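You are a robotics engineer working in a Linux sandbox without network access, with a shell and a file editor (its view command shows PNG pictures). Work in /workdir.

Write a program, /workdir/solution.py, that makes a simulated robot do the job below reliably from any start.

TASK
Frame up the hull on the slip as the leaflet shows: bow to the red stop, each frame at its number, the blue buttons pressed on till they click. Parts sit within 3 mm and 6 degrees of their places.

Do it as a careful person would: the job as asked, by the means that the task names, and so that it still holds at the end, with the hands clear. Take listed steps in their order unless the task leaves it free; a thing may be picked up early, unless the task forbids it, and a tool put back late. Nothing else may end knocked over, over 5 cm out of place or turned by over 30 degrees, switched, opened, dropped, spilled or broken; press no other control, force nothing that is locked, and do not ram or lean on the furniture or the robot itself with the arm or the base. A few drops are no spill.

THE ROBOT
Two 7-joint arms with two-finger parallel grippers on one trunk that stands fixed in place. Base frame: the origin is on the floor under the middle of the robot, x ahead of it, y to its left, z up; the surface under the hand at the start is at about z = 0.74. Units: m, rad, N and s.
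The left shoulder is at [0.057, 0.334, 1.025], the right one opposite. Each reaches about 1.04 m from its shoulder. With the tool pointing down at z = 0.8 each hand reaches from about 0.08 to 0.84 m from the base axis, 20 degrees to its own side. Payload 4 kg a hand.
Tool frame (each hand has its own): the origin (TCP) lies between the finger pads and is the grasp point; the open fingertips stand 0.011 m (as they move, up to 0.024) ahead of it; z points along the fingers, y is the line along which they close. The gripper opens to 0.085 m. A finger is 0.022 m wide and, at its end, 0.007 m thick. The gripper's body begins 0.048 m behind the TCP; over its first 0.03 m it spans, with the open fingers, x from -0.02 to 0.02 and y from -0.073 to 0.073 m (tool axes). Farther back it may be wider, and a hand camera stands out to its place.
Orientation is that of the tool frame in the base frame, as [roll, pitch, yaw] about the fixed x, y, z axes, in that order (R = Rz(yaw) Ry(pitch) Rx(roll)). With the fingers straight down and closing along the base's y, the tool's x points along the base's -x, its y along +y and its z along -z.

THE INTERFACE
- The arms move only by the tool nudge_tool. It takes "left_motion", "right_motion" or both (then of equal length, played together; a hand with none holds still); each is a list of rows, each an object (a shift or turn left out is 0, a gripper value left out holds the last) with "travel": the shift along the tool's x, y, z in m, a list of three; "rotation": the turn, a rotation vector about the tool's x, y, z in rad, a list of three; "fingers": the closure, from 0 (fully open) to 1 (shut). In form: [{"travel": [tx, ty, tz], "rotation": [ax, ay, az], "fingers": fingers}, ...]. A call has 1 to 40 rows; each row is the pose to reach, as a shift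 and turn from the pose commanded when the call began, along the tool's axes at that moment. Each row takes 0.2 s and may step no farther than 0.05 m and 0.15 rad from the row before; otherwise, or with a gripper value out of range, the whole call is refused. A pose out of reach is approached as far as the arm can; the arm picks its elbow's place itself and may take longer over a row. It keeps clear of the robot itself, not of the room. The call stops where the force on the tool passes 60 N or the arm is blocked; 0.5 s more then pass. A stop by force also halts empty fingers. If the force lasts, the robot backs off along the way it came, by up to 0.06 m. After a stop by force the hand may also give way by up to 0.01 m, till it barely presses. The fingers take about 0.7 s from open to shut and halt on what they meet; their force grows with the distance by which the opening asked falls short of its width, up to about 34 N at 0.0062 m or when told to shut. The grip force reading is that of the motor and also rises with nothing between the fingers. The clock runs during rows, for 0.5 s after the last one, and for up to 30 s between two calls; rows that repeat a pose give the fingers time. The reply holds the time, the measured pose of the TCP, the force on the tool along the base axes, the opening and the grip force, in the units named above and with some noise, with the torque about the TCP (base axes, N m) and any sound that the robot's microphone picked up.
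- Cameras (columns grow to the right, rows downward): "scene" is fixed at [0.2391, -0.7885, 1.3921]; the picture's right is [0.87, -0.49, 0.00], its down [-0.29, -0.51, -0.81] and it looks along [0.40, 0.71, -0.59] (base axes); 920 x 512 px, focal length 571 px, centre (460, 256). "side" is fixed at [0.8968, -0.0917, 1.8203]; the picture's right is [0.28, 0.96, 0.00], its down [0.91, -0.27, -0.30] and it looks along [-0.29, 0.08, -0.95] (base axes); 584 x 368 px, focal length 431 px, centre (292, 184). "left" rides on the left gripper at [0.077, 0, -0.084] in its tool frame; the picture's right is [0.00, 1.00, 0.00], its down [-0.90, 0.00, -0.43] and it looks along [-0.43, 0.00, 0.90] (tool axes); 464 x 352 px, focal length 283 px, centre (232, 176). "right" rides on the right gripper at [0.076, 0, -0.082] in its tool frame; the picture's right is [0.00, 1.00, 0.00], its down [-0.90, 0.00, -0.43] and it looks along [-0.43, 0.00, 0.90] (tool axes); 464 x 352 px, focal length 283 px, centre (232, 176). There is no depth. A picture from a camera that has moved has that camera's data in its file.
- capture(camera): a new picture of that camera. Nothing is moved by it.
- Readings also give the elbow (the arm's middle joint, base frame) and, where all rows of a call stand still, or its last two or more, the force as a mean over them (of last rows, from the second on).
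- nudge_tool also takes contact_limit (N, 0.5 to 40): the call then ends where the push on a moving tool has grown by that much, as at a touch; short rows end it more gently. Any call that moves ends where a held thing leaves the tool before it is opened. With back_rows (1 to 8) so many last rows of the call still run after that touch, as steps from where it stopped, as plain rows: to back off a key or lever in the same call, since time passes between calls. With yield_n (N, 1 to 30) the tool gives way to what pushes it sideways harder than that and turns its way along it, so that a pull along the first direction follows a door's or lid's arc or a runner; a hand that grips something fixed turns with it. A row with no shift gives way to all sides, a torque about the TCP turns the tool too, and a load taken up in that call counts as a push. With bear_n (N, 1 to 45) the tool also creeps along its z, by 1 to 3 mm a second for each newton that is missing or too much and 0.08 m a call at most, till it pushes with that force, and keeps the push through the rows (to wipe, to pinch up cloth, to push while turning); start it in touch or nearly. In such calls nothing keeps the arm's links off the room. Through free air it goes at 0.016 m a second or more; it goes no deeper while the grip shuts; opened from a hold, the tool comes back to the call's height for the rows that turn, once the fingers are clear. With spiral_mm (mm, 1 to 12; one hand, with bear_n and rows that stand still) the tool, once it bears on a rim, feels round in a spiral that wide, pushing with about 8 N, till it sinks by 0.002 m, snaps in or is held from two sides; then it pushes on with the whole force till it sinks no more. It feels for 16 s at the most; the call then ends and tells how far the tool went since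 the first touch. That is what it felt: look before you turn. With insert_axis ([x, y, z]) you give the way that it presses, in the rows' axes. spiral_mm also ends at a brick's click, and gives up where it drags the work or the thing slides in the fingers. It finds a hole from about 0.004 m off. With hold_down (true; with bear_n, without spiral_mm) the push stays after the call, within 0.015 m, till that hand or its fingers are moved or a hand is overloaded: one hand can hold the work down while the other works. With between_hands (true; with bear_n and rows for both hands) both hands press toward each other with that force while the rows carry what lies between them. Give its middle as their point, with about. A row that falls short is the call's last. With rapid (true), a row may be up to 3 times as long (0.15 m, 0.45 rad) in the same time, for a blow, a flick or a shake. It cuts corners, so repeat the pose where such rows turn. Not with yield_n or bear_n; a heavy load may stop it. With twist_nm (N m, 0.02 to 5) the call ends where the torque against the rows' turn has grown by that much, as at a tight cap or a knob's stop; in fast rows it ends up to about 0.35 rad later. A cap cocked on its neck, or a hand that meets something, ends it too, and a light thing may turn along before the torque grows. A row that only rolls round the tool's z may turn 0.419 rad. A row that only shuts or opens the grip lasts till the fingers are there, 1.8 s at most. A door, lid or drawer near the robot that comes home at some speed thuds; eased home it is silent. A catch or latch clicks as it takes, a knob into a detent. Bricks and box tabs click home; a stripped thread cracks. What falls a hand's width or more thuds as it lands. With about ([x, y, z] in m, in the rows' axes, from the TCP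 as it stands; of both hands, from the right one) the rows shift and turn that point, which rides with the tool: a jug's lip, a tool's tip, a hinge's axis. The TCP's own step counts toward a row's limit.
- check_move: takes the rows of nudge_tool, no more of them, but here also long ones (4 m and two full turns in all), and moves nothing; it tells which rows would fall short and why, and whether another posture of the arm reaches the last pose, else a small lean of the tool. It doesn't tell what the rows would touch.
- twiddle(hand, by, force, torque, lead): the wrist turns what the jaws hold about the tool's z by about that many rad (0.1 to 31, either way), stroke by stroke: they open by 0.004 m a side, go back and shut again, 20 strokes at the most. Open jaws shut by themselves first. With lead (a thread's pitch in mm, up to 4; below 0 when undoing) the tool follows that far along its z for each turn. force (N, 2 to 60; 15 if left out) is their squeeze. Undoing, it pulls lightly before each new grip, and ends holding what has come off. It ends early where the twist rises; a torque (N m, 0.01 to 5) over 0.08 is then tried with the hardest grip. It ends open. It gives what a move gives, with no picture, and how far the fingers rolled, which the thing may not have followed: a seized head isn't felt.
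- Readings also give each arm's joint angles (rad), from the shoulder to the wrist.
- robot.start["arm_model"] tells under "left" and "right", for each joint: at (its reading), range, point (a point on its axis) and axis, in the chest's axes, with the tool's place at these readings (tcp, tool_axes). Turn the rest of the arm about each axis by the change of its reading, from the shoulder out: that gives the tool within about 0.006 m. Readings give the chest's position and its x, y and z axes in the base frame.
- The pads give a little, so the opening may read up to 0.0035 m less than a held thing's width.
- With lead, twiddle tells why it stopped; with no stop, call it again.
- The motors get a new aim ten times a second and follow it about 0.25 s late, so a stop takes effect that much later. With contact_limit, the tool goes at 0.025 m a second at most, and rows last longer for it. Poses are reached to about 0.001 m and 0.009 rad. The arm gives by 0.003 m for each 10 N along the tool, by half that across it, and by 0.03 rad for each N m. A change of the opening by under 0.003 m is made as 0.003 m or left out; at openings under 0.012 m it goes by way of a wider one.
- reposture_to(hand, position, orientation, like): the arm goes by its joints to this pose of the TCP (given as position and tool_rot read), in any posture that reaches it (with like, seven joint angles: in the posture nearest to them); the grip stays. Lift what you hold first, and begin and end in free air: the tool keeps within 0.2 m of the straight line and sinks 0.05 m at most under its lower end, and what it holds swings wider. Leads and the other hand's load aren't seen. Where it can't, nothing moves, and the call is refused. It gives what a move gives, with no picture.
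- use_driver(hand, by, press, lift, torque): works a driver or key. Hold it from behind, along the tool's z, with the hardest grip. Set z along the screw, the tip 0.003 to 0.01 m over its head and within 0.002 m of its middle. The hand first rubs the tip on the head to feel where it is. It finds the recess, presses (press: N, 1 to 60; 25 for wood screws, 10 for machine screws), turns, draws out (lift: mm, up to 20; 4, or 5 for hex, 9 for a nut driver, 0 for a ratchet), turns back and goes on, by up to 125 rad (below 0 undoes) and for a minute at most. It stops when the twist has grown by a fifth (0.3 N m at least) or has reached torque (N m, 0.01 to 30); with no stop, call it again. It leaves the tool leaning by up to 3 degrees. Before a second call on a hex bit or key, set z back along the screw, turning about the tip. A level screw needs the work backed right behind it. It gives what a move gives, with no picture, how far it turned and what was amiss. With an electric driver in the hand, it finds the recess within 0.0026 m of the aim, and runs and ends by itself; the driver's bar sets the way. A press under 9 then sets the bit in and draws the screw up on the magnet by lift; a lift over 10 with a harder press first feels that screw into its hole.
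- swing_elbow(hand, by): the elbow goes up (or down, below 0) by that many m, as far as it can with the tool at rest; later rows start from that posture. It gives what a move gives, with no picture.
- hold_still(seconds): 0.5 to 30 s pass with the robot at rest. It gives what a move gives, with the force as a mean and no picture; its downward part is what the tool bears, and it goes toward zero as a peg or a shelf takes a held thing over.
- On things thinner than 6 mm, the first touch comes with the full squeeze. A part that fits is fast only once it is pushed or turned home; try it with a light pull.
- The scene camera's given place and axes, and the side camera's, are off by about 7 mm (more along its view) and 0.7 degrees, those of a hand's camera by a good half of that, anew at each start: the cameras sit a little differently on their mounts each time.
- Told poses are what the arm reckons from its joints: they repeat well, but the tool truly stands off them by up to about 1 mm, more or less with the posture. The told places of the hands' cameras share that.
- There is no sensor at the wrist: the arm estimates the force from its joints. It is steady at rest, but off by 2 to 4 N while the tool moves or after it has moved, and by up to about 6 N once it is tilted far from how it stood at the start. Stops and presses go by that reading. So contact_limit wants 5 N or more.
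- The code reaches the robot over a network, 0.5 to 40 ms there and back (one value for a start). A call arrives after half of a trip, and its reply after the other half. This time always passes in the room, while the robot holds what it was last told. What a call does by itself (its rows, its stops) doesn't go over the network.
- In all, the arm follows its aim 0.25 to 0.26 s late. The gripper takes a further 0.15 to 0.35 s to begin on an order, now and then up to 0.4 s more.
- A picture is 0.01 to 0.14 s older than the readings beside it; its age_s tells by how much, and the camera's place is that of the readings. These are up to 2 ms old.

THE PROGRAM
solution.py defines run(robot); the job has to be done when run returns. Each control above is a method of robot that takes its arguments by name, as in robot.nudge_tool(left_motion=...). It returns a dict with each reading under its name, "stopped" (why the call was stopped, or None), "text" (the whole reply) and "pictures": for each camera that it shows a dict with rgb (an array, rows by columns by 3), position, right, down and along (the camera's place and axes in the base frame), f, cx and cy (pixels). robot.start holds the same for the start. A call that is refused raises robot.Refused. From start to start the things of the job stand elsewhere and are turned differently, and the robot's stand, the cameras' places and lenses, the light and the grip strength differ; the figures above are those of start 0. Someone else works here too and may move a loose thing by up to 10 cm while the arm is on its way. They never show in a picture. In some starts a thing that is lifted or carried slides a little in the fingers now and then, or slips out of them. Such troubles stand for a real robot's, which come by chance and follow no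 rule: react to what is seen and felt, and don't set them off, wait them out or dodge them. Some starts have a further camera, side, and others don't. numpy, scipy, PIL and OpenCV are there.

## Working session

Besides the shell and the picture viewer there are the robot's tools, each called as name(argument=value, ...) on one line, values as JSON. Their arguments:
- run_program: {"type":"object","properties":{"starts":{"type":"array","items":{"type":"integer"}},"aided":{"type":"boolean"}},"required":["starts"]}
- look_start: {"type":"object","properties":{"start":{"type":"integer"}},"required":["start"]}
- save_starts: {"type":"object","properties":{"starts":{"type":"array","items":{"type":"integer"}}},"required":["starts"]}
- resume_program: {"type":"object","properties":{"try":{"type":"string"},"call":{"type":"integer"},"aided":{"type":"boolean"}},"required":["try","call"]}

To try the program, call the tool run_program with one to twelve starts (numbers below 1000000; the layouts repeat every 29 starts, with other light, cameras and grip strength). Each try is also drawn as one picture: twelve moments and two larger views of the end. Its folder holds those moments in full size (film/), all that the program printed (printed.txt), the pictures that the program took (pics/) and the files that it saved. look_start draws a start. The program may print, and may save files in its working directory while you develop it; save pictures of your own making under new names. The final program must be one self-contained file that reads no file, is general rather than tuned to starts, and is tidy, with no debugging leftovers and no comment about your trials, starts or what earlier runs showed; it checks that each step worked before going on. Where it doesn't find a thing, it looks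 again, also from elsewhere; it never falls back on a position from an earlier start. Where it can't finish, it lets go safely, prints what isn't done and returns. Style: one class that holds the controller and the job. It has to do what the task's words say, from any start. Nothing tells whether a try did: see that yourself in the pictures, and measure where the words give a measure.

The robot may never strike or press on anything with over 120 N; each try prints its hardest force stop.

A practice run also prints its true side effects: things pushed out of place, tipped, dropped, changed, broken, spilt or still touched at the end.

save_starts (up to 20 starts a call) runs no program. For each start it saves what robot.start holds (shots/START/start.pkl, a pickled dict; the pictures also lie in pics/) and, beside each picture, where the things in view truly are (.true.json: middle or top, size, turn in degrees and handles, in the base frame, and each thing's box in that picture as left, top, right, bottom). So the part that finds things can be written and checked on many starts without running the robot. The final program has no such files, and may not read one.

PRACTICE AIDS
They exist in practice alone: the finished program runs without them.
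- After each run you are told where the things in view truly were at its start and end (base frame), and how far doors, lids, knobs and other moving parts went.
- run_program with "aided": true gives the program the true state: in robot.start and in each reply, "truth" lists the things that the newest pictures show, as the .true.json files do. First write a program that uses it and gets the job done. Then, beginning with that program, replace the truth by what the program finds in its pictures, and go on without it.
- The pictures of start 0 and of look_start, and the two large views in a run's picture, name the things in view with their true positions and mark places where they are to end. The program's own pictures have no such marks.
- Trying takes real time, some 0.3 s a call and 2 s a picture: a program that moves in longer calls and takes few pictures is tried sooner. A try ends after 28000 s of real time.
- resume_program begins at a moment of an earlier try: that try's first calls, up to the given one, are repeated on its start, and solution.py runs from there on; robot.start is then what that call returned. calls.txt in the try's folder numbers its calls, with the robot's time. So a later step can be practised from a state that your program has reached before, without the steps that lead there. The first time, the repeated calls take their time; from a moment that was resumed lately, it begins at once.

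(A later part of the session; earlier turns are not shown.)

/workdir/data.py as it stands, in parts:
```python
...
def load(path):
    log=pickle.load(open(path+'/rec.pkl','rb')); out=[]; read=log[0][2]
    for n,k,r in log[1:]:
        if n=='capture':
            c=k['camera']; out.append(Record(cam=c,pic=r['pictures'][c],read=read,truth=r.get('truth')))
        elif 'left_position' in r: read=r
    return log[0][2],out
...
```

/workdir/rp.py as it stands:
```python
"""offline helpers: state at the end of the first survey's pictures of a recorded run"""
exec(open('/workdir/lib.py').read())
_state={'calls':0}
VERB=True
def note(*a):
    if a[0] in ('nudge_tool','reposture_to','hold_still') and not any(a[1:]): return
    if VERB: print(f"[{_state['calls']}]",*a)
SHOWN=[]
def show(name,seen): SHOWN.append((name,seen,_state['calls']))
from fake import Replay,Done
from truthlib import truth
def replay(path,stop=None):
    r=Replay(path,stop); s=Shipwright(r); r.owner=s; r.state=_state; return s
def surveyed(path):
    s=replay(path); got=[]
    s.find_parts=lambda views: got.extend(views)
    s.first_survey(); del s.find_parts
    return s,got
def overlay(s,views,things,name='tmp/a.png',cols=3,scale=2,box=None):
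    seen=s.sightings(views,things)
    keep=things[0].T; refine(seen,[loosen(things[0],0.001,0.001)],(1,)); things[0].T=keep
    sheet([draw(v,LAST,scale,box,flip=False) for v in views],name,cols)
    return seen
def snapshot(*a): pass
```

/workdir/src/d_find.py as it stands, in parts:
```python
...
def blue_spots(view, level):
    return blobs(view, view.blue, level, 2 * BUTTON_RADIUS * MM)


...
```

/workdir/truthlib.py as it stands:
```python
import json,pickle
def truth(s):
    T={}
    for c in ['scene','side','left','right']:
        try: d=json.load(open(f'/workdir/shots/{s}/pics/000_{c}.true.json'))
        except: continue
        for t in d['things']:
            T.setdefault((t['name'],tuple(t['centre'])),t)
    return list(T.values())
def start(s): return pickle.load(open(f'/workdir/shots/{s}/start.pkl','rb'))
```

run_program(starts=[230,241,252])

```text
start 230: the program ran to its end; ended at 3580 s after 1475 calls; force stops 2, the hardest at 66 N; side effects: none; picture: runs/020_start230/film.png
truly, at the start (base frame, m): building slip middle [0.587, 0.065, 0.763], turned -90.0 degrees; keel middle [0.479, 0.062, 0.785], turned -90.0 degrees; hull frame middle [0.453, 0.414, 0.773], turned -90.0 degrees; hull frame middle [0.577, 0.371, 0.773], turned -90.0 degrees; hull frame middle [0.453, 0.328, 0.773], turned -90.0 degrees; hull frame middle [0.577, 0.457, 0.773], turned -90.0 degrees; hull frame middle [0.577, 0.328, 0.773], turned -90.0 degrees; hull frame middle [0.453, 0.371, 0.773], turned -90.0 degrees; hull frame middle [0.577, 0.414, 0.773], turned -90.0 degrees; hull frame middle [0.453, 0.457, 0.773], turned -90.0 degrees; stringer middle [0.355, 0.023, 0.748], turned -89.0 degrees; stringer middle [0.439, 0.07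, 0.756], turned -90.0 degrees; aft deck middle [0.473, -0.253, 0.765], turned -90.0 degrees; fore deck middle [0.636, -0.326, 0.763], turned -170.0 degrees; deck button middle [0.357, -0.179, 0.748], turned -93.0 degrees; deck button middle [0.375, -0.316, 0.755], turned -160.0 degrees
truly, at the end (base frame, m): building slip middle [0.587, 0.065, 0.763], turned -90.0 degrees; keel middle [0.587, 0.057, 0.805], turned -90.0 degrees; hull frame middle [0.587, 0.218, 0.805], turned -90.0 degrees; hull frame middle [0.587, 0.18, 0.805], turned -90.0 degrees; hull frame middle [0.587, 0.142, 0.805], turned -90.0 degrees; hull frame middle [0.587, 0.104, 0.805], turned -90.0 degrees; hull frame middle [0.582, 0.287, 0.75], turned 151.0 degrees; hull frame middle [0.587, 0.028, 0.805], turned 89.0 degrees; hull frame middle [0.587, -0.01, 0.805], turned -90.0 degrees; hull frame middle [0.587, -0.048, 0.805], turned -90.0 degrees; stringer middle [0.562, 0.085, 0.822], turned -90.0 degrees; stringer middle [0.61, 0.085, 0.822], turned -90.0 degrees; aft deck middle [0.586, 0.147, 0.839], turned -90.0 degrees; fore deck middle [0.587, -0.023, 0.839], turned -90.0 degrees; deck button middle [0.587, -0.068, 0.842], turned -42.0 degrees; deck button middle [0.587, 0.198, 0.842], turned -73.0 degrees
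ramed up.
cpu 853 calls 1475 left ['frame 5']
                                                                                                                                                                                                                                                                                                                                                                                                                                                                                                                                                                                                                                                                                                                                                                                                                                                                                                                                                                                                                                                                                                                                                                                                                                                                                                                                                                                                                                                                                                                                                                                                                                                                                                                                                                                                                                                                                                                                                                                                                                                                                                                                                                                                                                                                                                                                                                                                                                                  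                                                                                                END

start 241: the program ran to its end; ended at 2947 s after 1279 calls; force stops 0; side effects: none; picture: runs/020_start241/film.png
truly, at the start (base frame, m): building slip middle [0.614, 0.086, 0.763], turned 90.0 degrees; keel middle [0.479, 0.062, 0.785], turned -90.0 degrees; hull frame middle [0.453, 0.414, 0.773], turned -90.0 degrees; hull frame middle [0.577, 0.371, 0.773], turned -90.0 degrees; hull frame middle [0.453, 0.328, 0.773], turned -90.0 degrees; hull frame middle [0.577, 0.457, 0.773], turned -90.0 degrees; hull frame middle [0.577, 0.328, 0.773], turned -90.0 degrees; hull frame middle [0.453, 0.371, 0.773], turned -90.0 degrees; hull frame middle [0.577, 0.414, 0.773], turned -90.0 degrees; hull frame middle [0.453, 0.457, 0.773], turned -90.0 degrees; stringer middle [0.333, 0.312, 0.742], turned 101.0 degrees; stringer middle [0.439, 0.07, 0.756], turned -90.0 degrees; aft deck middle [0.473, -0.253, 0.765], turned -90.0 degrees; fore deck middle [0.603, -0.257, 0.765], turned -90.0 degrees; deck button middle [0.357, -0.188, 0.748], turned 92.0 degrees; deck button middle [0.356, -0.316, 0.747], turned -4.0 degrees
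truly, at the end (base frame, m): building slip middle [0.614, 0.086, 0.763], turned 90.0 degrees; keel middle [0.614, 0.095, 0.805], turned 90.0 degrees; hull frame middle [0.615, -0.065, 0.805], turned -90.0 degrees; hull frame middle [0.615, -0.027, 0.805], turned -90.0 degrees; hull frame middle [0.614, 0.011, 0.805], turned -89.0 degrees; hull frame middle [0.614, 0.048, 0.805], turned -90.0 degrees; hull frame middle [0.614, 0.087, 0.805], turned -90.0 degrees; hull frame middle [0.614, 0.124, 0.805], turned -89.0 degrees; hull frame middle [0.614, 0.162, 0.805], turned -90.0 degrees; hull frame middle [0.614, 0.201, 0.805], turned 90.0 degrees; stringer middle [0.638, 0.067, 0.822], turned -90.0 degrees; stringer middle [0.59, 0.067, 0.822], turned -90.0 degrees; aft deck middle [0.615, 0.006, 0.839], turned 90.0 degrees; fore deck middle [0.614, 0.174, 0.839], turned 90.0 degrees; deck button middle [0.615, -0.046, 0.842], turned -47.0 degrees; deck button middle [0.356, -0.316, 0.747], turned -4.0 degrees
nate

cpu 587 calls 1279 left ['fore button']
                                                                                                                                                                                                                                                                                                                                                                                                                                                                                                                                                                                                                                                                                                                                                                                                                                                                                                                                                                                                                                                                                                                                                                                                                                                                                                                                                                           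                                                                                                                                                                                                                                                                                                                                                                                                                                                                                                                                                                                                                                                                                                                                                                                                                                                                                                                                                                                                                                                                                                                                                                       END

start 252: the program ran to its end; ended at 2624 s after 1179 calls; force stops 0; side effects: none; picture: runs/020_start252/film.png
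truly, at the start (base frame, m): building slip middle [0.587, 0.065, 0.763], turned -90.0 degrees; keel middle [0.479, 0.062, 0.785], turned -90.0 degrees; hull frame middle [0.453, 0.414, 0.773], turned -90.0 degrees; hull frame middle [0.577, 0.371, 0.773], turned -90.0 degrees; hull frame middle [0.453, 0.328, 0.773], turned -90.0 degrees; hull frame middle [0.577, 0.457, 0.773], turned -90.0 degrees; hull frame middle [0.577, 0.328, 0.773], turned -90.0 degrees; hull frame middle [0.453, 0.371, 0.773], turned -90.0 degrees; hull frame middle [0.577, 0.414, 0.773], turned -90.0 degrees; hull frame middle [0.453, 0.457, 0.773], turned -90.0 degrees; stringer middle [0.382, 0.248, 0.756], turned 91.0 degrees; stringer middle [0.439, 0.07, 0.756], turned -90.0 degrees; aft deck middle [0.473, -0.253, 0.765], turned -90.0 degrees; fore deck middle [0.652, -0.261, 0.762], turned -99.0 degrees; deck button middle [0.418, -0.148, 0.755], turned 27.0 degrees; deck button middle [0.379, -0.227, 0.755], turned 84.0 degrees
truly, at the end (base frame, m): building slip middle [0.587, 0.065, 0.763], turned -90.0 degrees; keel middle [0.587, 0.058, 0.805], turned -90.0 degrees; hull frame middle [0.587, 0.217, 0.805], turned -88.0 degrees; hull frame middle [0.587, 0.179, 0.805], turned -90.0 degrees; hull frame middle [0.587, 0.141, 0.805], turned 90.0 degrees; hull frame middle [0.587, 0.104, 0.805], turned -90.0 degrees; hull frame middle [0.587, 0.066, 0.805], turned -90.0 degrees; hull frame middle [0.587, 0.028, 0.805], turned 90.0 degrees; hull frame middle [0.587, -0.01, 0.805], turned 90.0 degrees; hull frame middle [0.587, -0.048, 0.805], turned -90.0 degrees; stringer middle [0.563, 0.085, 0.822], turned 90.0 degrees; stringer middle [0.611, 0.085, 0.822], turned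 -90.0 degrees; aft deck middle [0.587, 0.147, 0.839], turned -90.0 degrees; fore deck middle [0.586, -0.023, 0.839], turned -90.0 degrees; deck button middle [0.587, 0.199, 0.842], turned 123.0 degrees; deck button middle [0.587, -0.067, 0.842], turned -94.0 degrees
hull is framed up.
cpu 461 calls 1179 left []
                                                                                                                                                                                                                                                                                                                                                                                                                                                                                                                                                                                                                                                                                                                                                                                                                                                                                                                                                                                                                                                                                                                                                                                                                                                                                                                                                                                                                                                                                                                                                                                                                                                                                                                                                                                                                                                                                                                                                                                                                                                                                                                                                                      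                                                                                                                                                                                                                                                                                                                                                                            END
```

```bash
cd /workdir; cat > lg.sh <<'EOF'
#!/bin/bash
# lg.sh run : the unusual lines of a run's log
awk '/=====/{go=1} go||/Traceback|Error/' runs/$1/printed.txt | grep -vE "aimed|lowered|pinched|close look|observe|in hand|identify|tumbled|seated .* 0.[4-9][0-9] [01]\.|^ *(END)?$|\] (slip|mat|ends|pressed|leaflet|split) |changed by as much|=====.*cost [01]\.|snap$" | awk '/found/ && !/\[ ?-?[01]\.[0-9 ]+ +-?[01]\.[0-9 ]+ +-?[01]\.[0-9 ]+\]$/ && !/not found/ && !/button/ {next} {print}' | cut -c1-${2:-130}
EOF
./lg.sh 020_start230
```

```text
[62] DROP keel 0.25 0.74 [0.479 0.062 0.941] thud
fit_in keel: dropped on purpose
[178] DROP frame 2 0.14 0.52 [0.577 0.371 0.903] None
fit_in frame 2: dropped on purpose
[249] DROP frame 3 0.80 0.54 [0.583 0.143 0.897] None
fit_in frame 3: dropped on purpose
[269]   found frame 3 0.65 [0.464 0.14  0.78 ] [ 0.16 -0.   -0.99]
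[269] takes 134 [0. 0. 0. 0. 0.]
[369] DROP frame 5 0.60 0.26 [0.582 0.231 0.907] thud
fit_in frame 5: dropped on purpose
[389]   found frame 5 0.77 [0.585 0.281 0.761] [-0.11  0.93  0.35]
[389] takes 6 [0.2 0.3 0.3 0.5 1.3]
[389] ===== frame 5 left cost 2.3 848.0
fit_in frame 5: the fingers met something beside it
[407] takes 7 [0.8 0.8 0.9 0.9 1.1]
[407] ===== frame 5 left cost 3.1 903.3
fit_in frame 5: the fingers met something beside it
[427] takes 4 [1.4 1.4 1.5 1.5]
[427] ===== frame 5 left cost 3.8 934.4
fit_in frame 5: the fingers met something beside it
[447] takes 6 [2.  2.  2.1 2.1 6. ]
[447] drag frame 5 left [0.052 0.03  0.   ] [0.584 0.282 0.761]
[469]   found frame 5 0.75 [0.585 0.282 0.76 ] [-0.1   0.93  0.35]
[469] takes 3 [2.1 2.1 4.2]
[469] drag frame 5 left [0.052 0.03  0.   ] [0.585 0.282 0.76 ]
[491]   found frame 5 0.74 [0.585 0.283 0.76 ] [-0.18  0.95  0.24]
[491] takes 0 []
[491] drag frame 5 left [0.052 0.03  0.   ] [0.585 0.283 0.76 ]
[497] GAVE UP frame 5
[513] nudge_tool stopped in row 6 (left hand): the held thing left the tool; the commanded pose is now the measured one 
fit_in frame 6: it slipped out of the fingers
[550] DROP frame 6 0.53 0.91 [0.584 0.031 0.907] None
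fit_in frame 6: dropped on purpose
[589]   found frame 7 0.75 [0.577 0.414 0.773] [-0.5 -0.1 -0.1]
[589]   found frame 8 0.74 [0.453 0.457 0.773] [-0.2  0.9 -0.2]
[589]   found aft button 2.3 [ 0.373 -0.319  0.752]
[589]   found fore button 1.9 [ 0.358 -0.179  0.752]
[608]   found frame 6 0.50 [0.448 0.137 0.766] [-0.08  1.   -0.01]
[608] takes 94 [0. 0. 0. 0. 0.]
[628] reposture_to stopped (left hand): the held thing left the tool; the commanded pose is now the measured one thud
fit_in frame 6: the left arm was stopped on its way
park left: it slipped out of the fingers
[668]   found frame 7 0.74 [0.577 0.414 0.774] [-0.8 -0.1  0.2]
[668]   found frame 8 0.73 [0.453 0.457 0.773] [-0.8  0.8  0. ]
[668]   found aft button 2.3 [ 0.373 -0.319  0.752]
[668]   found fore button 1.9 [ 0.358 -0.179  0.752]
[670] reposture_to stopped (left hand): the force on the tool passed its limit at 66 N (the readings are from after the stop); the
fit_in frame 6: the left arm was stopped on its way
[708]   found frame 7 0.73 [0.577 0.414 0.774] [-0.5  0.1 -0.2]
[708]   found frame 8 0.72 [0.453 0.457 0.774] [-0.8  0.9 -0.3]
[708]   found aft button 2.3 [ 0.373 -0.319  0.752]
[708]   found fore button 1.9 [ 0.358 -0.179  0.752]
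[710] reposture_to stopped (left hand): the force on the tool passed its limit at 64 N (the readings are from after the stop); the
fit_in frame 6: the left arm was stopped on its way
[748]   found frame 8 0.72 [0.453 0.457 0.773] [-0.8  0.2 -0.7]
[748]   found frame 7 0.72 [0.577 0.414 0.774] [-0.6 -0.2 -0.3]
[748]   found aft button 2.4 [ 0.373 -0.319  0.752]
[748]   found fore button 1.8 [ 0.358 -0.179  0.752]
[748] takes 0 []
fit_in frame 6: no hand can get at it
[783]   found frame 7 0.74 [0.577 0.414 0.773] [-0.6  0.  -0.2]
[783]   found frame 8 0.73 [0.453 0.457 0.773] [-0.5  0.4 -0.3]
[783]   found aft button 2.4 [ 0.373 -0.319  0.752]
[783]   found fore button 1.8 [ 0.358 -0.179  0.752]
[815]   found frame 8 0.72 [0.453 0.457 0.773] [-1.   0.5 -0.1]
[815]   found frame 7 0.70 [0.577 0.414 0.773] [-0.4  0.1 -0.1]
[815]   found aft button 4.4 [ 0.373 -0.319  0.752]
[815]   found fore button 3.8 [ 0.358 -0.179  0.752]
[815] takes 42 [0. 0. 0. 0. 0.]
[878] DROP frame 7 0.29 0.65 [0.577 0.415 0.917] None
fit_in frame 7: dropped on purpose
[983] DROP port stringer 0.54 0.28 [0.517 0.077 0.891] thud
fit_in port stringer: dropped on purpose
[1033] takes 400 [0. 0. 0. 0. 0.]
[1033] ===== starboard stringer left cost 2.7 2660.2
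[1053] DROP starboard stringer 0.42 0.56 [0.503 0.066 0.891] thud
fit_in starboard stringer: dropped on purpose
[1073] takes 368 [0. 0. 0. 0. 0.]
[1137] DROP aft deck 0.69 0.92 [0.585 0.144 0.893] None
fit_in aft deck: dropped on purpose
[1157]   found aft deck 0.61 [0.468 0.082 0.77 ] [-0.02  0.2   0.98]
[1232] examine [0.8  0.44 0.32 0.41 0.37] [ 0.375 -0.317  0.756] [0.005 0.004 1.   ]
[1251] DROP aft button 0.20 0.32 [ 0.375 -0.316  0.863] thud
fit_in aft button: dropped on purpose
[1268]   found aft button 4.6 [ 0.375 -0.317  0.76 ]
[1279] examine [0.83 0.42 0.33 0.4  0.13] [ 0.375 -0.317  0.755] [0.003 0.004 1.   ]
[1334] examine [0.47 0.39 0.74 0.75 0.75] [ 0.357 -0.179  0.748] [ 0.999 -0.042 -0.009]
[1355] DROP fore button 0.96 0.81 [ 0.586 -0.065  0.904] None
fit_in fore button: dropped on purpose
[1374]   found fore button 5.5 [ 0.576 -0.052  0.848]
[1383] examine [0.46 0.63 0.63 0.41 0.16] [ 0.577 -0.052  0.843] [ 0.526 -0.85  -0.012]
[1383] takes 4 [0. 0. 0. 0.]
[1418] examine [ 0.33  0.8  -0.    0.42  0.28] [0.46  0.061 0.757] [ 0.009 -1.    -0.014]
[1474] inspect lean 0.6 slip:0.68 keel:0.64 frame 1:0.69 frame 2:0.54 frame 3:0.56 frame 4:0.62 frame 6:0.59 frame 7:0.52 frame 8:
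The hull is framed up.
cpu 853 calls 1475 left ['frame 5']
```

```bash
cd /workdir; ./lg.sh 020_start241 120 | grep -v "dropped on purp"; echo; ./lg.sh 020_start252 120| grep -v "dropped on purp"
```

```text
[162] DROP frame 3 0.11 0.51 [0.454 0.327 0.902] thud
[228] DROP frame 4 0.45 0.26 [0.589 0.319 0.908] thud
[245]   found frame 4 0.68 [0.546 0.368 0.76 ] [ 0.14 -0.99 -0.05]
[245] takes 0 []
[245] drag frame 4 left [0.15 0.   0.  ] [0.546 0.368 0.76 ]
[267]   found frame 4 0.71 [0.578 0.366 0.763] [0.01 1.   0.01]
[267] takes 0 []
[267] drag frame 4 left [0.105 0.    0.   ] [0.578 0.366 0.763]
[289]   found frame 4 0.75 [0.59  0.366 0.763] [ 0.   -1.    0.01]
[289] takes 0 []
[289] drag frame 4 left [0.075 0.    0.   ] [0.59  0.366 0.763]
[311]   found frame 4 0.76 [0.601 0.367 0.761] [-0.22 -0.97  0.11]
[311] takes 0 []
[311] drag frame 4 left [0.075 0.    0.   ] [0.601 0.367 0.761]
[333]   found frame 4 0.75 [0.613 0.366 0.76 ] [-0.18 -0.98  0.1 ]
[333] takes 0 []
[333] drag frame 4 left [0.06 0.   0.  ] [0.613 0.366 0.76 ]
[355]   found frame 4 0.77 [0.614 0.366 0.759] [-0.17 -0.98  0.11]
[355] takes 2 [0. 0.]
[355] ===== frame 4 left cost 2.4 886.8
[494] DROP frame 7 0.84 0.73 [0.613 0.165 0.904] None
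[514]   found frame 7 0.71 [0.614 0.164 0.828] [0.   0.83 0.56]
[514] takes 24 [0. 0. 0. 0. 0.]
[514] ===== frame 7 left cost 2.7 1211.7
[532] nudge_tool stopped in row 2 (left hand): the held thing left the tool; the commanded pose is now the measured one 
fit_in frame 7: it is not where it was
[607] DROP frame 8 0.57 0.47 [0.544 0.308 0.908] thud
[624] takes 24 [0. 0. 0. 0. 0.]
[693] DROP port stringer 0.09 0.01 [0.438 0.07  0.826] None
[747] takes 84 [0. 0. 0. 0. 0.]
[779] DROP starboard stringer 0.61 0.72 [0.616 0.058 0.952] thud
[799]   found starboard stringer 0.66 [0.542 0.021 0.808] [-0.46  0.89  0.04]
[799] takes 1538 [0. 0. 0. 0. 0.]
[850] seated starboard stringer 0.71 2.7 mm 0.4 deg
[851] takes 104 [0. 0. 0. 0. 0.]
[851] ===== starboard stringer left cost 2.5 1989.1
[938] DROP fore deck 0.02 0.60 [ 0.603 -0.257  0.9  ] thud
[955] takes 12 [0. 0. 0. 0. 0.]
[972] nudge_tool stopped in row 5 (right hand): the held thing left the tool; the commanded pose is now the measured one
fit_in fore deck: it slipped out of the fingers
[991] takes 12 [0.6 0.6 0.6 0.6 0.6]
[1006] nudge_tool stopped in row 4 (right hand): the held thing left the tool; the commanded pose is now the measured on
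fit_in fore deck: it slipped out of the fingers
[1025] takes 12 [0.6 0.6 0.6 0.6 1.2]
fit_in fore deck: the other hand did not get it
[1127] examine [0.47 0.27 0.67 0.67 0.67] [ 0.358 -0.188  0.749] [ 1.     0.009 -0.005]
[1148] DROP aft button 0.98 0.17 [ 0.616 -0.053  0.877] None
[1168]   found aft button 5.5 [ 0.617 -0.068  0.848]
[1177] examine [ 0.19  0.66  0.66  0.17 -0.03] [ 0.618 -0.067  0.843] [ 0.082 -0.997 -0.006]
[1194] NO WATCH
[1229] seated aft button 0.70 2.1 mm 1.2 deg
[1235] examine [-0.2 -0.2 -0.2 -0.2 -0.2] [0.592 0.238 0.752] [0. 0. 1.]
fit_in fore button: it is not where it was
[1254]   found fore button 1.7 [0.742 0.143 0.824]
[1260] examine [-0.6  -0.2   0.45 -0.2   0.46] [0.749 0.148 0.82 ] [ 0.274  0.962 -0.   ]
[1260] takes 0 []
fit_in fore button: no hand can get at it
[1279]   found fore button 1.0 [0.775 0.089 0.744]
Traceback (most recent call last):
  File "solution.py", line 2215, in run
    try: s.build()
         ~~~~~~~^^
  File "solution.py", line 2134, in build
    and all(self.persist(self.fit_in, part, until=lambda: part.seated) for part in self.parts)
        ~~~^^^^^^^^^^^^^^^^^^^^^^^^^^^^^^^^^^^^^^^^^^^^^^^^^^^^^^^^^^^^^^^^^^^^^^^^^^^^^^^^^^^
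  File "solution.py", line 2134, in <genexpr>
    and all(self.persist(self.fit_in, part, until=lambda: part.seated) for part in self.parts)
            ~~~~~~~~~~~~^^^^^^^^^^^^^^^^^^^^^^^^^^^^^^^^^^^^^^^^^^^^^^
  File "solution.py", line 2206, in persist
    ok = super().persist(step, *arguments, until=until)
  File "solution.py", line 2126, in persist
    if not self.attempt(step, *arguments):
           ~~~~~~~~~~~~^^^^^^^^^^^^^^^^^^
  File "solution.py", line 2078, in attempt
    step(*arguments)
    ~~~~^^^^^^^^^^^^
  File "solution.py", line 2086, in fit_in
    self.fetch(part)
    ~~~~~~~~~~^^^^^^
  File "solution.py", line 2042, in fetch
    self.examine(part)
    ~~~~~~~~~~~~^^^^^^
  File "solution.py", line 1570, in examine
    self.fit(views, button, 0.01, 0.01, 3, 0.01, 0.01); show("examine", self.seen)  # DEV
                                                        ~~~~^^^^^^^^^^^^^^^^^^^^^^
  File "solution.py", line 2168, in show
    cv2.imwrite(f"fit_{_state['calls']:04d}_{name.split()[0]}.jpg", np.hstack(ims))
                                                                    ~~~~~~~~~^^^^^
ValueError: need at least one array to concatenate
cpu 587 calls 1279 left ['fore button']

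[65] DROP keel 0.59 0.02 [0.511 0.061 0.92 ] thud
[136] DROP frame 1 0.77 0.07 [0.479 0.376 0.908] None
[240] nudge_tool stopped in row 5 (left hand): the held thing left the tool; the commanded pose is now the measured one 
fit_in frame 3: it slipped out of the fingers
[278] DROP frame 3 0.80 0.67 [0.557 0.179 0.908] thud
[298]   found frame 3 0.62 [0.516 0.221 0.78 ] [ 0.54 -0.04  0.84]
fit_in frame 3: the left arm cannot get over it
[424] reposture_to stopped (left hand): the held thing left the tool; the commanded pose is now the measured one thud
fit_in frame 6: it slipped out of the fingers
[445] takes 26 [0. 0. 0. 0. 0.]
[515] DROP frame 7 0.58 0.52 [0.583 0.162 0.908] None
[535]   found frame 7 0.81 [0.477 0.275 0.751] [ 0.01 -1.   -0.  ]
[535] takes 16 [0. 0. 0. 0. 0.]
[665] nudge_tool stopped in row 5 (left hand): the held thing left the tool; the commanded pose is now the measured one 
fit_in starboard stringer: it slipped out of the fingers
[736] DROP aft deck 0.04 0.85 [ 0.474 -0.252  0.928] thud
[804] DROP fore deck 0.31 0.91 [ 0.586 -0.015  0.904] None
[824]   found fore deck 0.80 [ 0.691 -0.084  0.751] [-0.   -0.01 -1.  ]
[824] takes 8 [0. 0. 0. 0. 0.]
[863] takes 64 [0. 0. 0. 0. 0.]
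[925] examine [0.76 0.36 0.3  0.37 0.28] [ 0.418 -0.148  0.755] [ 0.004 -0.     1.   ]
[947] DROP aft button 0.75 0.42 [0.501 0.025 0.89 ] thud
[967]   found aft button 5.8 [ 0.476 -0.066  0.76 ]
[979] examine [0.75 0.35 0.16 0.36 0.21] [ 0.476 -0.067  0.756] [ 0.004 -0.     1.   ]
[979] takes 169 [0. 0. 0. 0. 0.]
[1019] examine [0.46 0.66 0.13 0.44 0.18] [ 0.456 -0.059  0.757] [-0.029 -1.    -0.   ]
[1019] ===== aft button right cost 2.1 2302.5
[1070] examine [0.76 0.35 0.27 0.38 0.24] [ 0.38  -0.227  0.755] [ 0.003 -0.002  1.   ]
[1091] DROP fore button 0.98 0.91 [ 0.585 -0.069  0.908] None
[1111]   found fore button 5.3 [ 0.571 -0.074  0.848]
[1120] examine [0.38 0.43 0.17 0.64 0.64] [ 0.572 -0.073  0.843] [ 0.92   0.391 -0.005]
[1178] inspect lean 0.2 slip:0.58 keel:0.57 frame 1:0.41 frame 2:0.55 frame 3:0.48 frame 4:0.57 frame 5:0.49 frame 6:0.3
The hull is framed up.
cpu 461 calls 1179 left []
```

```bash
cd /workdir; cat > t27.py <<'EOF'
import pickle,sys,numpy as np
np.set_printoptions(suppress=True,precision=3,linewidth=200)
log=pickle.load(open(f'runs/{sys.argv[1]}/rec.pkl','rb'))
for i in range(int(sys.argv[2]),int(sys.argv[3])+1):
    n,kw,r=log[i]
    if n in('capture','hold_still'): continue
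    h=kw.get('hand') or [k[:-7] for k in kw if k.endswith('_motion')][0]
    print(i,n[:5],h,np.array(kw.get('position',[])),'->',r.get(h+'_position'),r.get(h+'_tool_rot'),r.get(h+'_contact_force'),r.get(h+'_finger_gap'),'elb',r.get(h+'_elbow'),(r.get('stopped') or r.get('refused') or '')[:30])
EOF
python t27.py 020_start230 668 673; grep -E "tumbled|leaflet" runs/020_start230/printed.txt | cut -c1-110 | sed -n 1,22p
```

```text
669 repos right [ 0.36 -0.56  1.02] -> [0.36, -0.5597, 1.02] [3.138, -0.003, 0.0] [1.3, 1.1, 0.8] 0.0847 elb [0.1201, -0.3859, 1.4378] 
670 repos left [0.332 0.813 0.957] -> [0.3924, 0.7296, 0.9822] [3.117, -0.075, 1.59] [1.1, 0.4, 0.9] 0.0852 elb [0.1881, 0.4852, 1.3949] stopped (left hand): the force
671 repos left [0.36 0.56 1.02] -> [0.3599, 0.5602, 1.0202] [-3.141, -0.004, 0.003] [0.5, 0.9, 0.5] 0.0852 elb [0.121, 0.385, 1.437] 
672 repos left [0.332 0.633 0.957] -> [0.3317, 0.6326, 0.9575] [3.136, 0.112, 2.089] [0.6, 1.3, 0.1] 0.0852 elb [0.144, 0.447, 1.42] 
[0] leaflet [228. -43.  -8.   0.   0. -21.]
[20] leaflet [232. -34.  -8.   0.   0. -36.]
[44] leaflet [234. -32.  -8.   0.  -0. -31.]
[82] tumbled [0.77 0.77 0.77 0.77 0.74 0.73 0.73 0.73 0.67 0.63 0.56 0.56]
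[195] tumbled [ 0.71  0.71  0.67  0.67  0.12  0.12  0.11  0.08  0.05  0.04  0.01 -0.03]
[269] tumbled [ 0.65  0.65  0.56 -0.23 -0.29 -0.34 -0.51 -0.54 -0.59 -0.63 -0.63 -0.64]
[389] tumbled [ 0.77  0.77  0.1   0.07  0.05 -0.06 -0.08 -0.12 -0.12 -0.15 -0.19 -0.2 ]
[469] tumbled [0.75 0.75 0.75 0.25 0.25 0.24 0.24 0.23 0.22 0.21 0.21 0.2 ]
[491] tumbled [0.74 0.74 0.74 0.31 0.27 0.26 0.26 0.25 0.24 0.2  0.19 0.18]
[532] tumbled [0.73 0.73 0.69 0.69 0.58 0.56 0.22 0.2  0.2  0.17 0.16 0.15]
[570] tumbled [0.5  0.28 0.13 0.1  0.1  0.04 0.03 0.02 0.02 0.02 0.01 0.01]
[608] tumbled [ 0.14  0.11  0.09  0.07  0.   -0.02 -0.39 -0.42 -0.43 -0.48 -0.5  -0.5 ]
[649] tumbled [0.19 0.19 0.19 0.15 0.15 0.15 0.13 0.13 0.12 0.11 0.1  0.09]
[689] tumbled [0.23 0.17 0.17 0.15 0.13 0.13 0.13 0.13 0.13 0.1  0.08 0.07]
[729] tumbled [0.22 0.2  0.18 0.17 0.17 0.16 0.15 0.13 0.12 0.11 0.11 0.1 ]
[764] tumbled [ 0.2  -0.05 -0.11 -0.12 -0.13 -0.16 -0.34 -0.38 -0.39 -0.4  -0.44 -0.45]
[802] tumbled [-0.14 -0.31 -0.37 -0.42 -0.44 -0.49 -0.5  -0.5  -0.5  -0.51 -0.51 -0.52]
[898] tumbled [ 0.68  0.64  0.19  0.14  0.14  0.13  0.12  0.11  0.08  0.04  0.02 -0.01]
[1003] tumbled [0.82 0.78 0.25 0.24 0.23 0.22 0.21 0.21 0.21 0.21 0.21 0.18]
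[1073] tumbled [0.78 0.78 0.75 0.74 0.27 0.19 0.19 0.17 0.14 0.13 0.11 0.11]
[1157] tumbled [0.61 0.61 0.39 0.21 0.15 0.11 0.1  0.09 0.09 0.07 0.04 0.02]
```

```bash
cd /workdir; python t27.py 020_start230 400 407; python t27.py 020_start230 423 427;  python t27.py 020_start230 448 454; python - <<'EOF'
import cv2,numpy as np,glob
def row(f,n=4):
    im=cv2.imread(f)[:,:480*n]; 
    return np.pad(im,((0,0),(0,480*n-im.shape[1]),(0,0)))
cv2.imwrite('tmp/a.png',np.vstack([row(f) for f in ['runs/020_start230/fit_0389_seek.jpg','runs/020_start230/fit_0469_seek.jpg','runs/020_start241/fit_0245_seek.jpg']]))
EOF
```

```text
400 nudge left [] -> [0.5704, 0.2843, 0.9085] [2.778, 0.106, 0.246] [-0.7, 0.7, -0.5] 0.0593 elb [0.3081, 0.3691, 1.3629] 
401 nudge left [] -> [0.5664, 0.2983, 0.8151] [2.777, 0.119, 0.246] [-1.0, 0.5, 0.8] 0.0593 elb [0.3511, 0.388, 1.323] 
403 nudge left [] -> [0.5663, 0.2992, 0.8158] [2.756, 0.105, 0.251] [0.0, -0.1, -0.3] 0.0593 elb [0.3481, 0.3941, 1.3249] 
404 nudge left [] -> [0.5688, 0.2874, 0.7881] [2.759, 0.105, 0.251] [-1.5, 1.1, -0.2] 0.0593 elb [0.363, 0.3911, 1.31] stopped in row 10 (left hand):
405 nudge left [] -> [0.565, 0.302, 0.8243] [2.759, 0.105, 0.244] [0.2, 0.0, -0.6] 0.0593 elb [0.3431, 0.3939, 1.3291] 
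406 nudge left [] -> [0.5651, 0.3019, 0.9143] [2.759, 0.105, 0.243] [-0.6, -0.6, 0.1] 0.0593 elb [0.3019, 0.382, 1.365] 
407 repos left [0.36 0.56 1.02] -> [0.3597, 0.5605, 1.0199] [3.138, 0.0, 0.005] [0.4, -0.1, 0.0] 0.0593 elb [0.123, 0.3849, 1.4369] 
423 nudge left [] -> [0.5604, 0.2993, 0.8152] [2.718, -0.218, 0.386] [-0.5, 1.1, -1.0] 0.0593 elb [0.297, 0.4239, 1.3601] 
424 nudge left [] -> [0.5641, 0.2871, 0.7871] [2.723, -0.222, 0.388] [-0.5, 0.5, 0.5] 0.0593 elb [0.319, 0.4359, 1.3389] stopped in row 10 (left hand):
425 nudge left [] -> [0.56, 0.3029, 0.8226] [2.721, -0.222, 0.388] [-1.1, -0.7, -0.9] 0.0593 elb [0.2899, 0.42, 1.3651] 
426 nudge left [] -> [0.5595, 0.3024, 0.9153] [2.721, -0.222, 0.388] [0.1, -0.9, -0.9] 0.0593 elb [0.2281, 0.375, 1.408] 
427 repos left [0.36 0.56 1.02] -> [0.3596, 0.5605, 1.02] [3.138, 0.0, 0.002] [-0.4, 0.0, 0.2] 0.0593 elb [0.1232, 0.3841, 1.437] 
448 repos left [0.571 0.274 0.907] -> [0.5711, 0.2736, 0.9072] [3.142, -0.003, 2.091] [-0.3, 1.0, 0.2] 0.0593 elb [0.3, 0.311, 1.3698] 
449 nudge left [] -> [0.5711, 0.2736, 0.9072] [3.142, -0.003, 2.091] [-0.4, 1.1, 0.2] 0.0 elb [0.3, 0.311, 1.3698] 
450 nudge left [] -> [0.5716, 0.2747, 0.8035] [3.138, 0.002, 2.1] [0.1, 0.8, 0.4] 0.0 elb [0.3468, 0.3094, 1.332] 
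451 nudge left [] -> [0.5716, 0.274, 0.7933] [3.14, 0.002, 2.096] [-0.1, 0.7, 0.4] 0.0 elb [0.3529, 0.3079, 1.3261] stopped in row 8 (left hand): 
452 nudge left [] -> [0.623, 0.3042, 0.7775] [3.14, 0.002, 2.098] [-0.4, 0.2, 0.0] 0.0 elb [0.385, 0.3231, 1.2919] 
453 nudge left [] -> [0.6238, 0.3039, 0.9075] [3.14, 0.002, 2.096] [-2.1, 1.4, 0.0] 0.0 elb [0.335, 0.3221, 1.3431] 
454 repos left [0.573 0.372 0.957] -> [0.5722, 0.3724, 0.9577] [3.138, 0.113, 2.088] [-0.3, 0.1, 0.4] 0.0 elb [0.2669, 0.3699, 1.389] 
```

View /workdir/tmp/a.png

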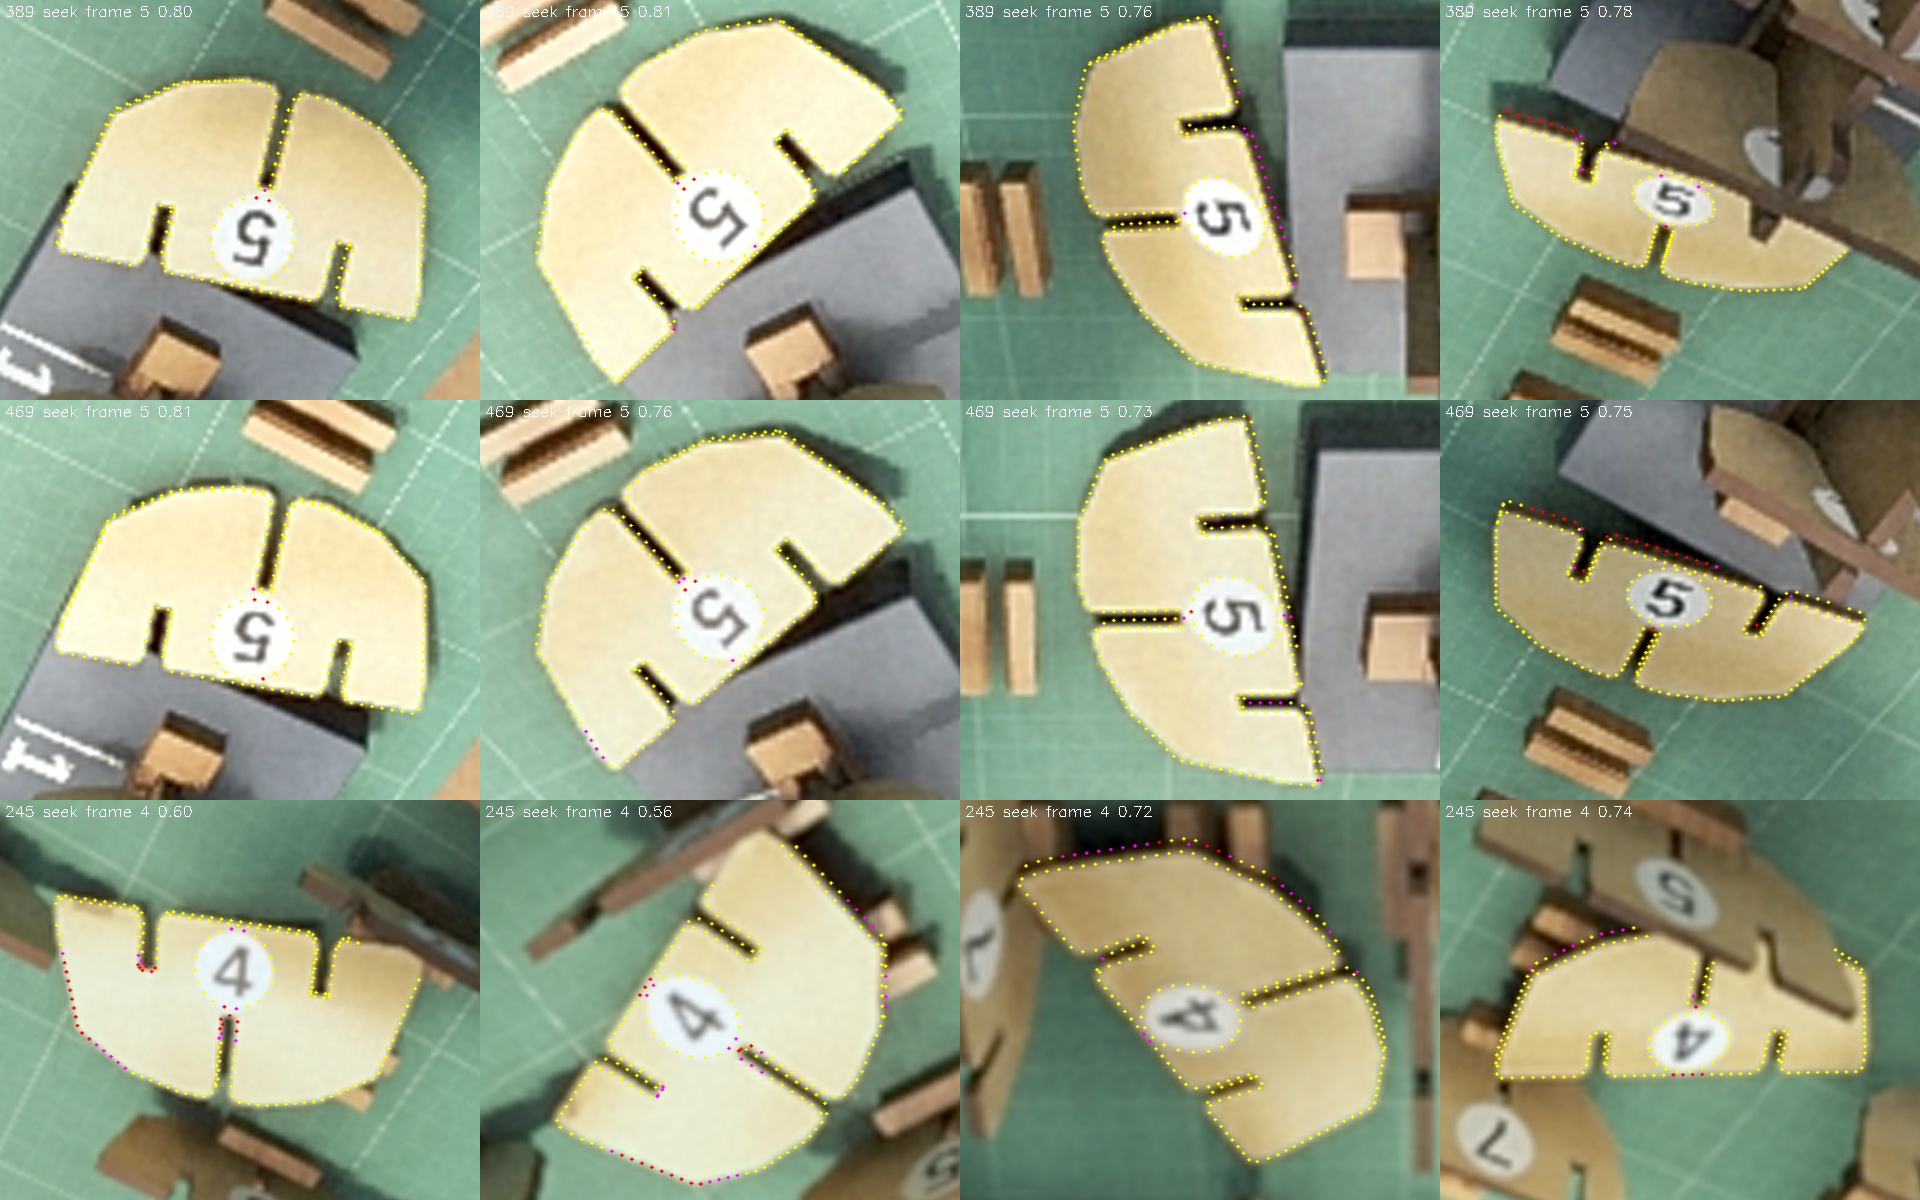

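```bash
cd /workdir; export OMP_NUM_THREADS=1; awk '/^\[955\]/,/^\[1060\]/' runs/020_start241/printed.txt | grep -vE "tumbled|aimed" | cut -c1-150 | head -34; grep -h "\] mat " runs/*/printed.txt | awk '{print $4,$5,$6,$7}' | tr -d '[]' | awk '{print $1,$2}' | sort -k2 -n | sed -n '1p;$p'
cat > t22.py <<'EOF'
exec(open('rp.py').read())
VERB=False
s,views=surveyed('runs/020_start241')
for v in views: print(np.round(blue_spots(v,s.level+0.004),3).tolist())
ims=[v.rgb[...,::-1].astype('u1') for v in views[3:6]]
log=pickle.load(open('runs/020_start230/rec.pkl','rb'))
ims.append(cv2.imdecode([l for l in log[672:] if l[0]=='capture'][0][2]['pictures']['left']['rgb'],1)[...,::-1])
cv2.imwrite('tmp/a.png',np.hstack(ims))
EOF
python t22.py
```

```text
[955]   found fore deck 0.80 [ 0.603 -0.259  0.752] [-0.  0. -1.]
[955] takes 12 [0. 0. 0. 0. 0.]
[955] ===== fore deck right cost 0.9 2184.1
[964] close look fore deck 0.77 (0.77 0.71) [-0.2  0.2  1.3 -2.3 -8.6 -0.7]
[967] close look fore deck 0.77 (0.77 0.56) [-0.2 -0.  -0.6  4.6 11.3 -1.5]
[971] pinched 0.0651 [-3.2, -1.3, 8.5] [-0.5 -0.7 -5.6  6.1  3.5  0.3]
[972] nudge_tool stopped in row 5 (right hand): the held thing left the tool; the commanded pose is now the measured one 
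fit_in fore deck: it slipped out of the fingers
[991]   found fore deck 0.79 [ 0.603 -0.256  0.752] [-0.  0. -1.]
[991] takes 12 [0.6 0.6 0.6 0.6 0.6]
[991] ===== fore deck right cost 1.5 2270.7
[1000] close look fore deck 0.84 (0.84 0.81) [ 0.3 -0.   0.8  0.1  1.3  0. ]
[1003] close look fore deck 0.83 (0.83 0.79) [-0.3  0.2 -0.1  1.1  0.6 -0.1]
[1005] pinched 0.0648 [-2.9, -1.5, 8.1] [-0.1  1.4 -6.  -1.1  3.8  5.4]
[1006] nudge_tool stopped in row 4 (right hand): the held thing left the tool; the commanded pose is now the measured one 
fit_in fore deck: it slipped out of the fingers
[1025]   found fore deck 0.79 [ 0.604 -0.253  0.752] [-0.  0. -1.]
[1025] takes 12 [0.6 0.6 0.6 0.6 1.2]
[1025] ===== fore deck right cost 1.5 2346.4
[1034] close look fore deck 0.82 (0.82 0.81) [-0.2  0.1  0.5 -6.7 -4.3 -0.6]
[1037] close look fore deck 0.82 (0.82 0.76) [ 0.   0.1  0.2 -8.  -2.3  0.6]
[1042] pinched 0.0725 [-1.3, 0.9, 3.9] [-0.2  0.3 -0.7  4.7 -6.   3.2]
[1046] in hand fore deck 0.72 [-0.2 -0.   1.   1.1 -5.  -1.8] 1
[1051] in hand fore deck 0.69 0.43 [-0.5  0.1 -0.5  5.7  9.5  0.3] 1
[1054] pinched 0.0 [-3.4, 0.0, -0.7] [-0.2  0.3  0.2 -4.  -1.4 -0.7]
fit_in fore deck: the other hand did not get it
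[1083]   found fore deck 0.81 [ 0.481 -0.139  0.759] [0. 0. 1.]
[1083] ===== fore deck left cost 0.0 2497.6
[1091] close look fore deck 0.74 (0.74 0.51) [-0.5 -0.6 -1.5  2.4  0.5 -1.4]
[1094] close look fore deck 0.72 (0.72 0.43) [ 0.1  0.  -0.3  2.4  0.7  0.3]
[1097] pinched 0.0259 [-5.0, -2.6, -1.0] [-0.2 -0.2 -0.1 -0.8  1.2 -3.2]
[1104] in hand fore deck 0.59 0.55 [-0.   0.2  0.1 -5.5 -4.7 -2.8] 1
[1104] observe hull 0.46 slip [-0.1 -0.1 -1.2 -8.8] keel [-0.9  0.4  1.6]
[1109] lowered [ 0.2 -0.1  0.2] [-3.1, -2.2, 0.6]
0.312 -0.508
0.465 0.115
[[0.592, 0.238, 0.752], [0.357, -0.185, 0.752], [0.074, 0.409, 0.752]]
[[0.323, 0.632, 0.752]]
[]
[[0.355, -0.318, 0.752]]
[[0.357, -0.188, 0.752]]
[[0.357, -0.317, 0.752], [0.36, -0.19, 0.752]]
[]
[[0.787, 0.168, 0.752]]
[[0.786, 0.115, 0.752]]
[]
[]
[]
```

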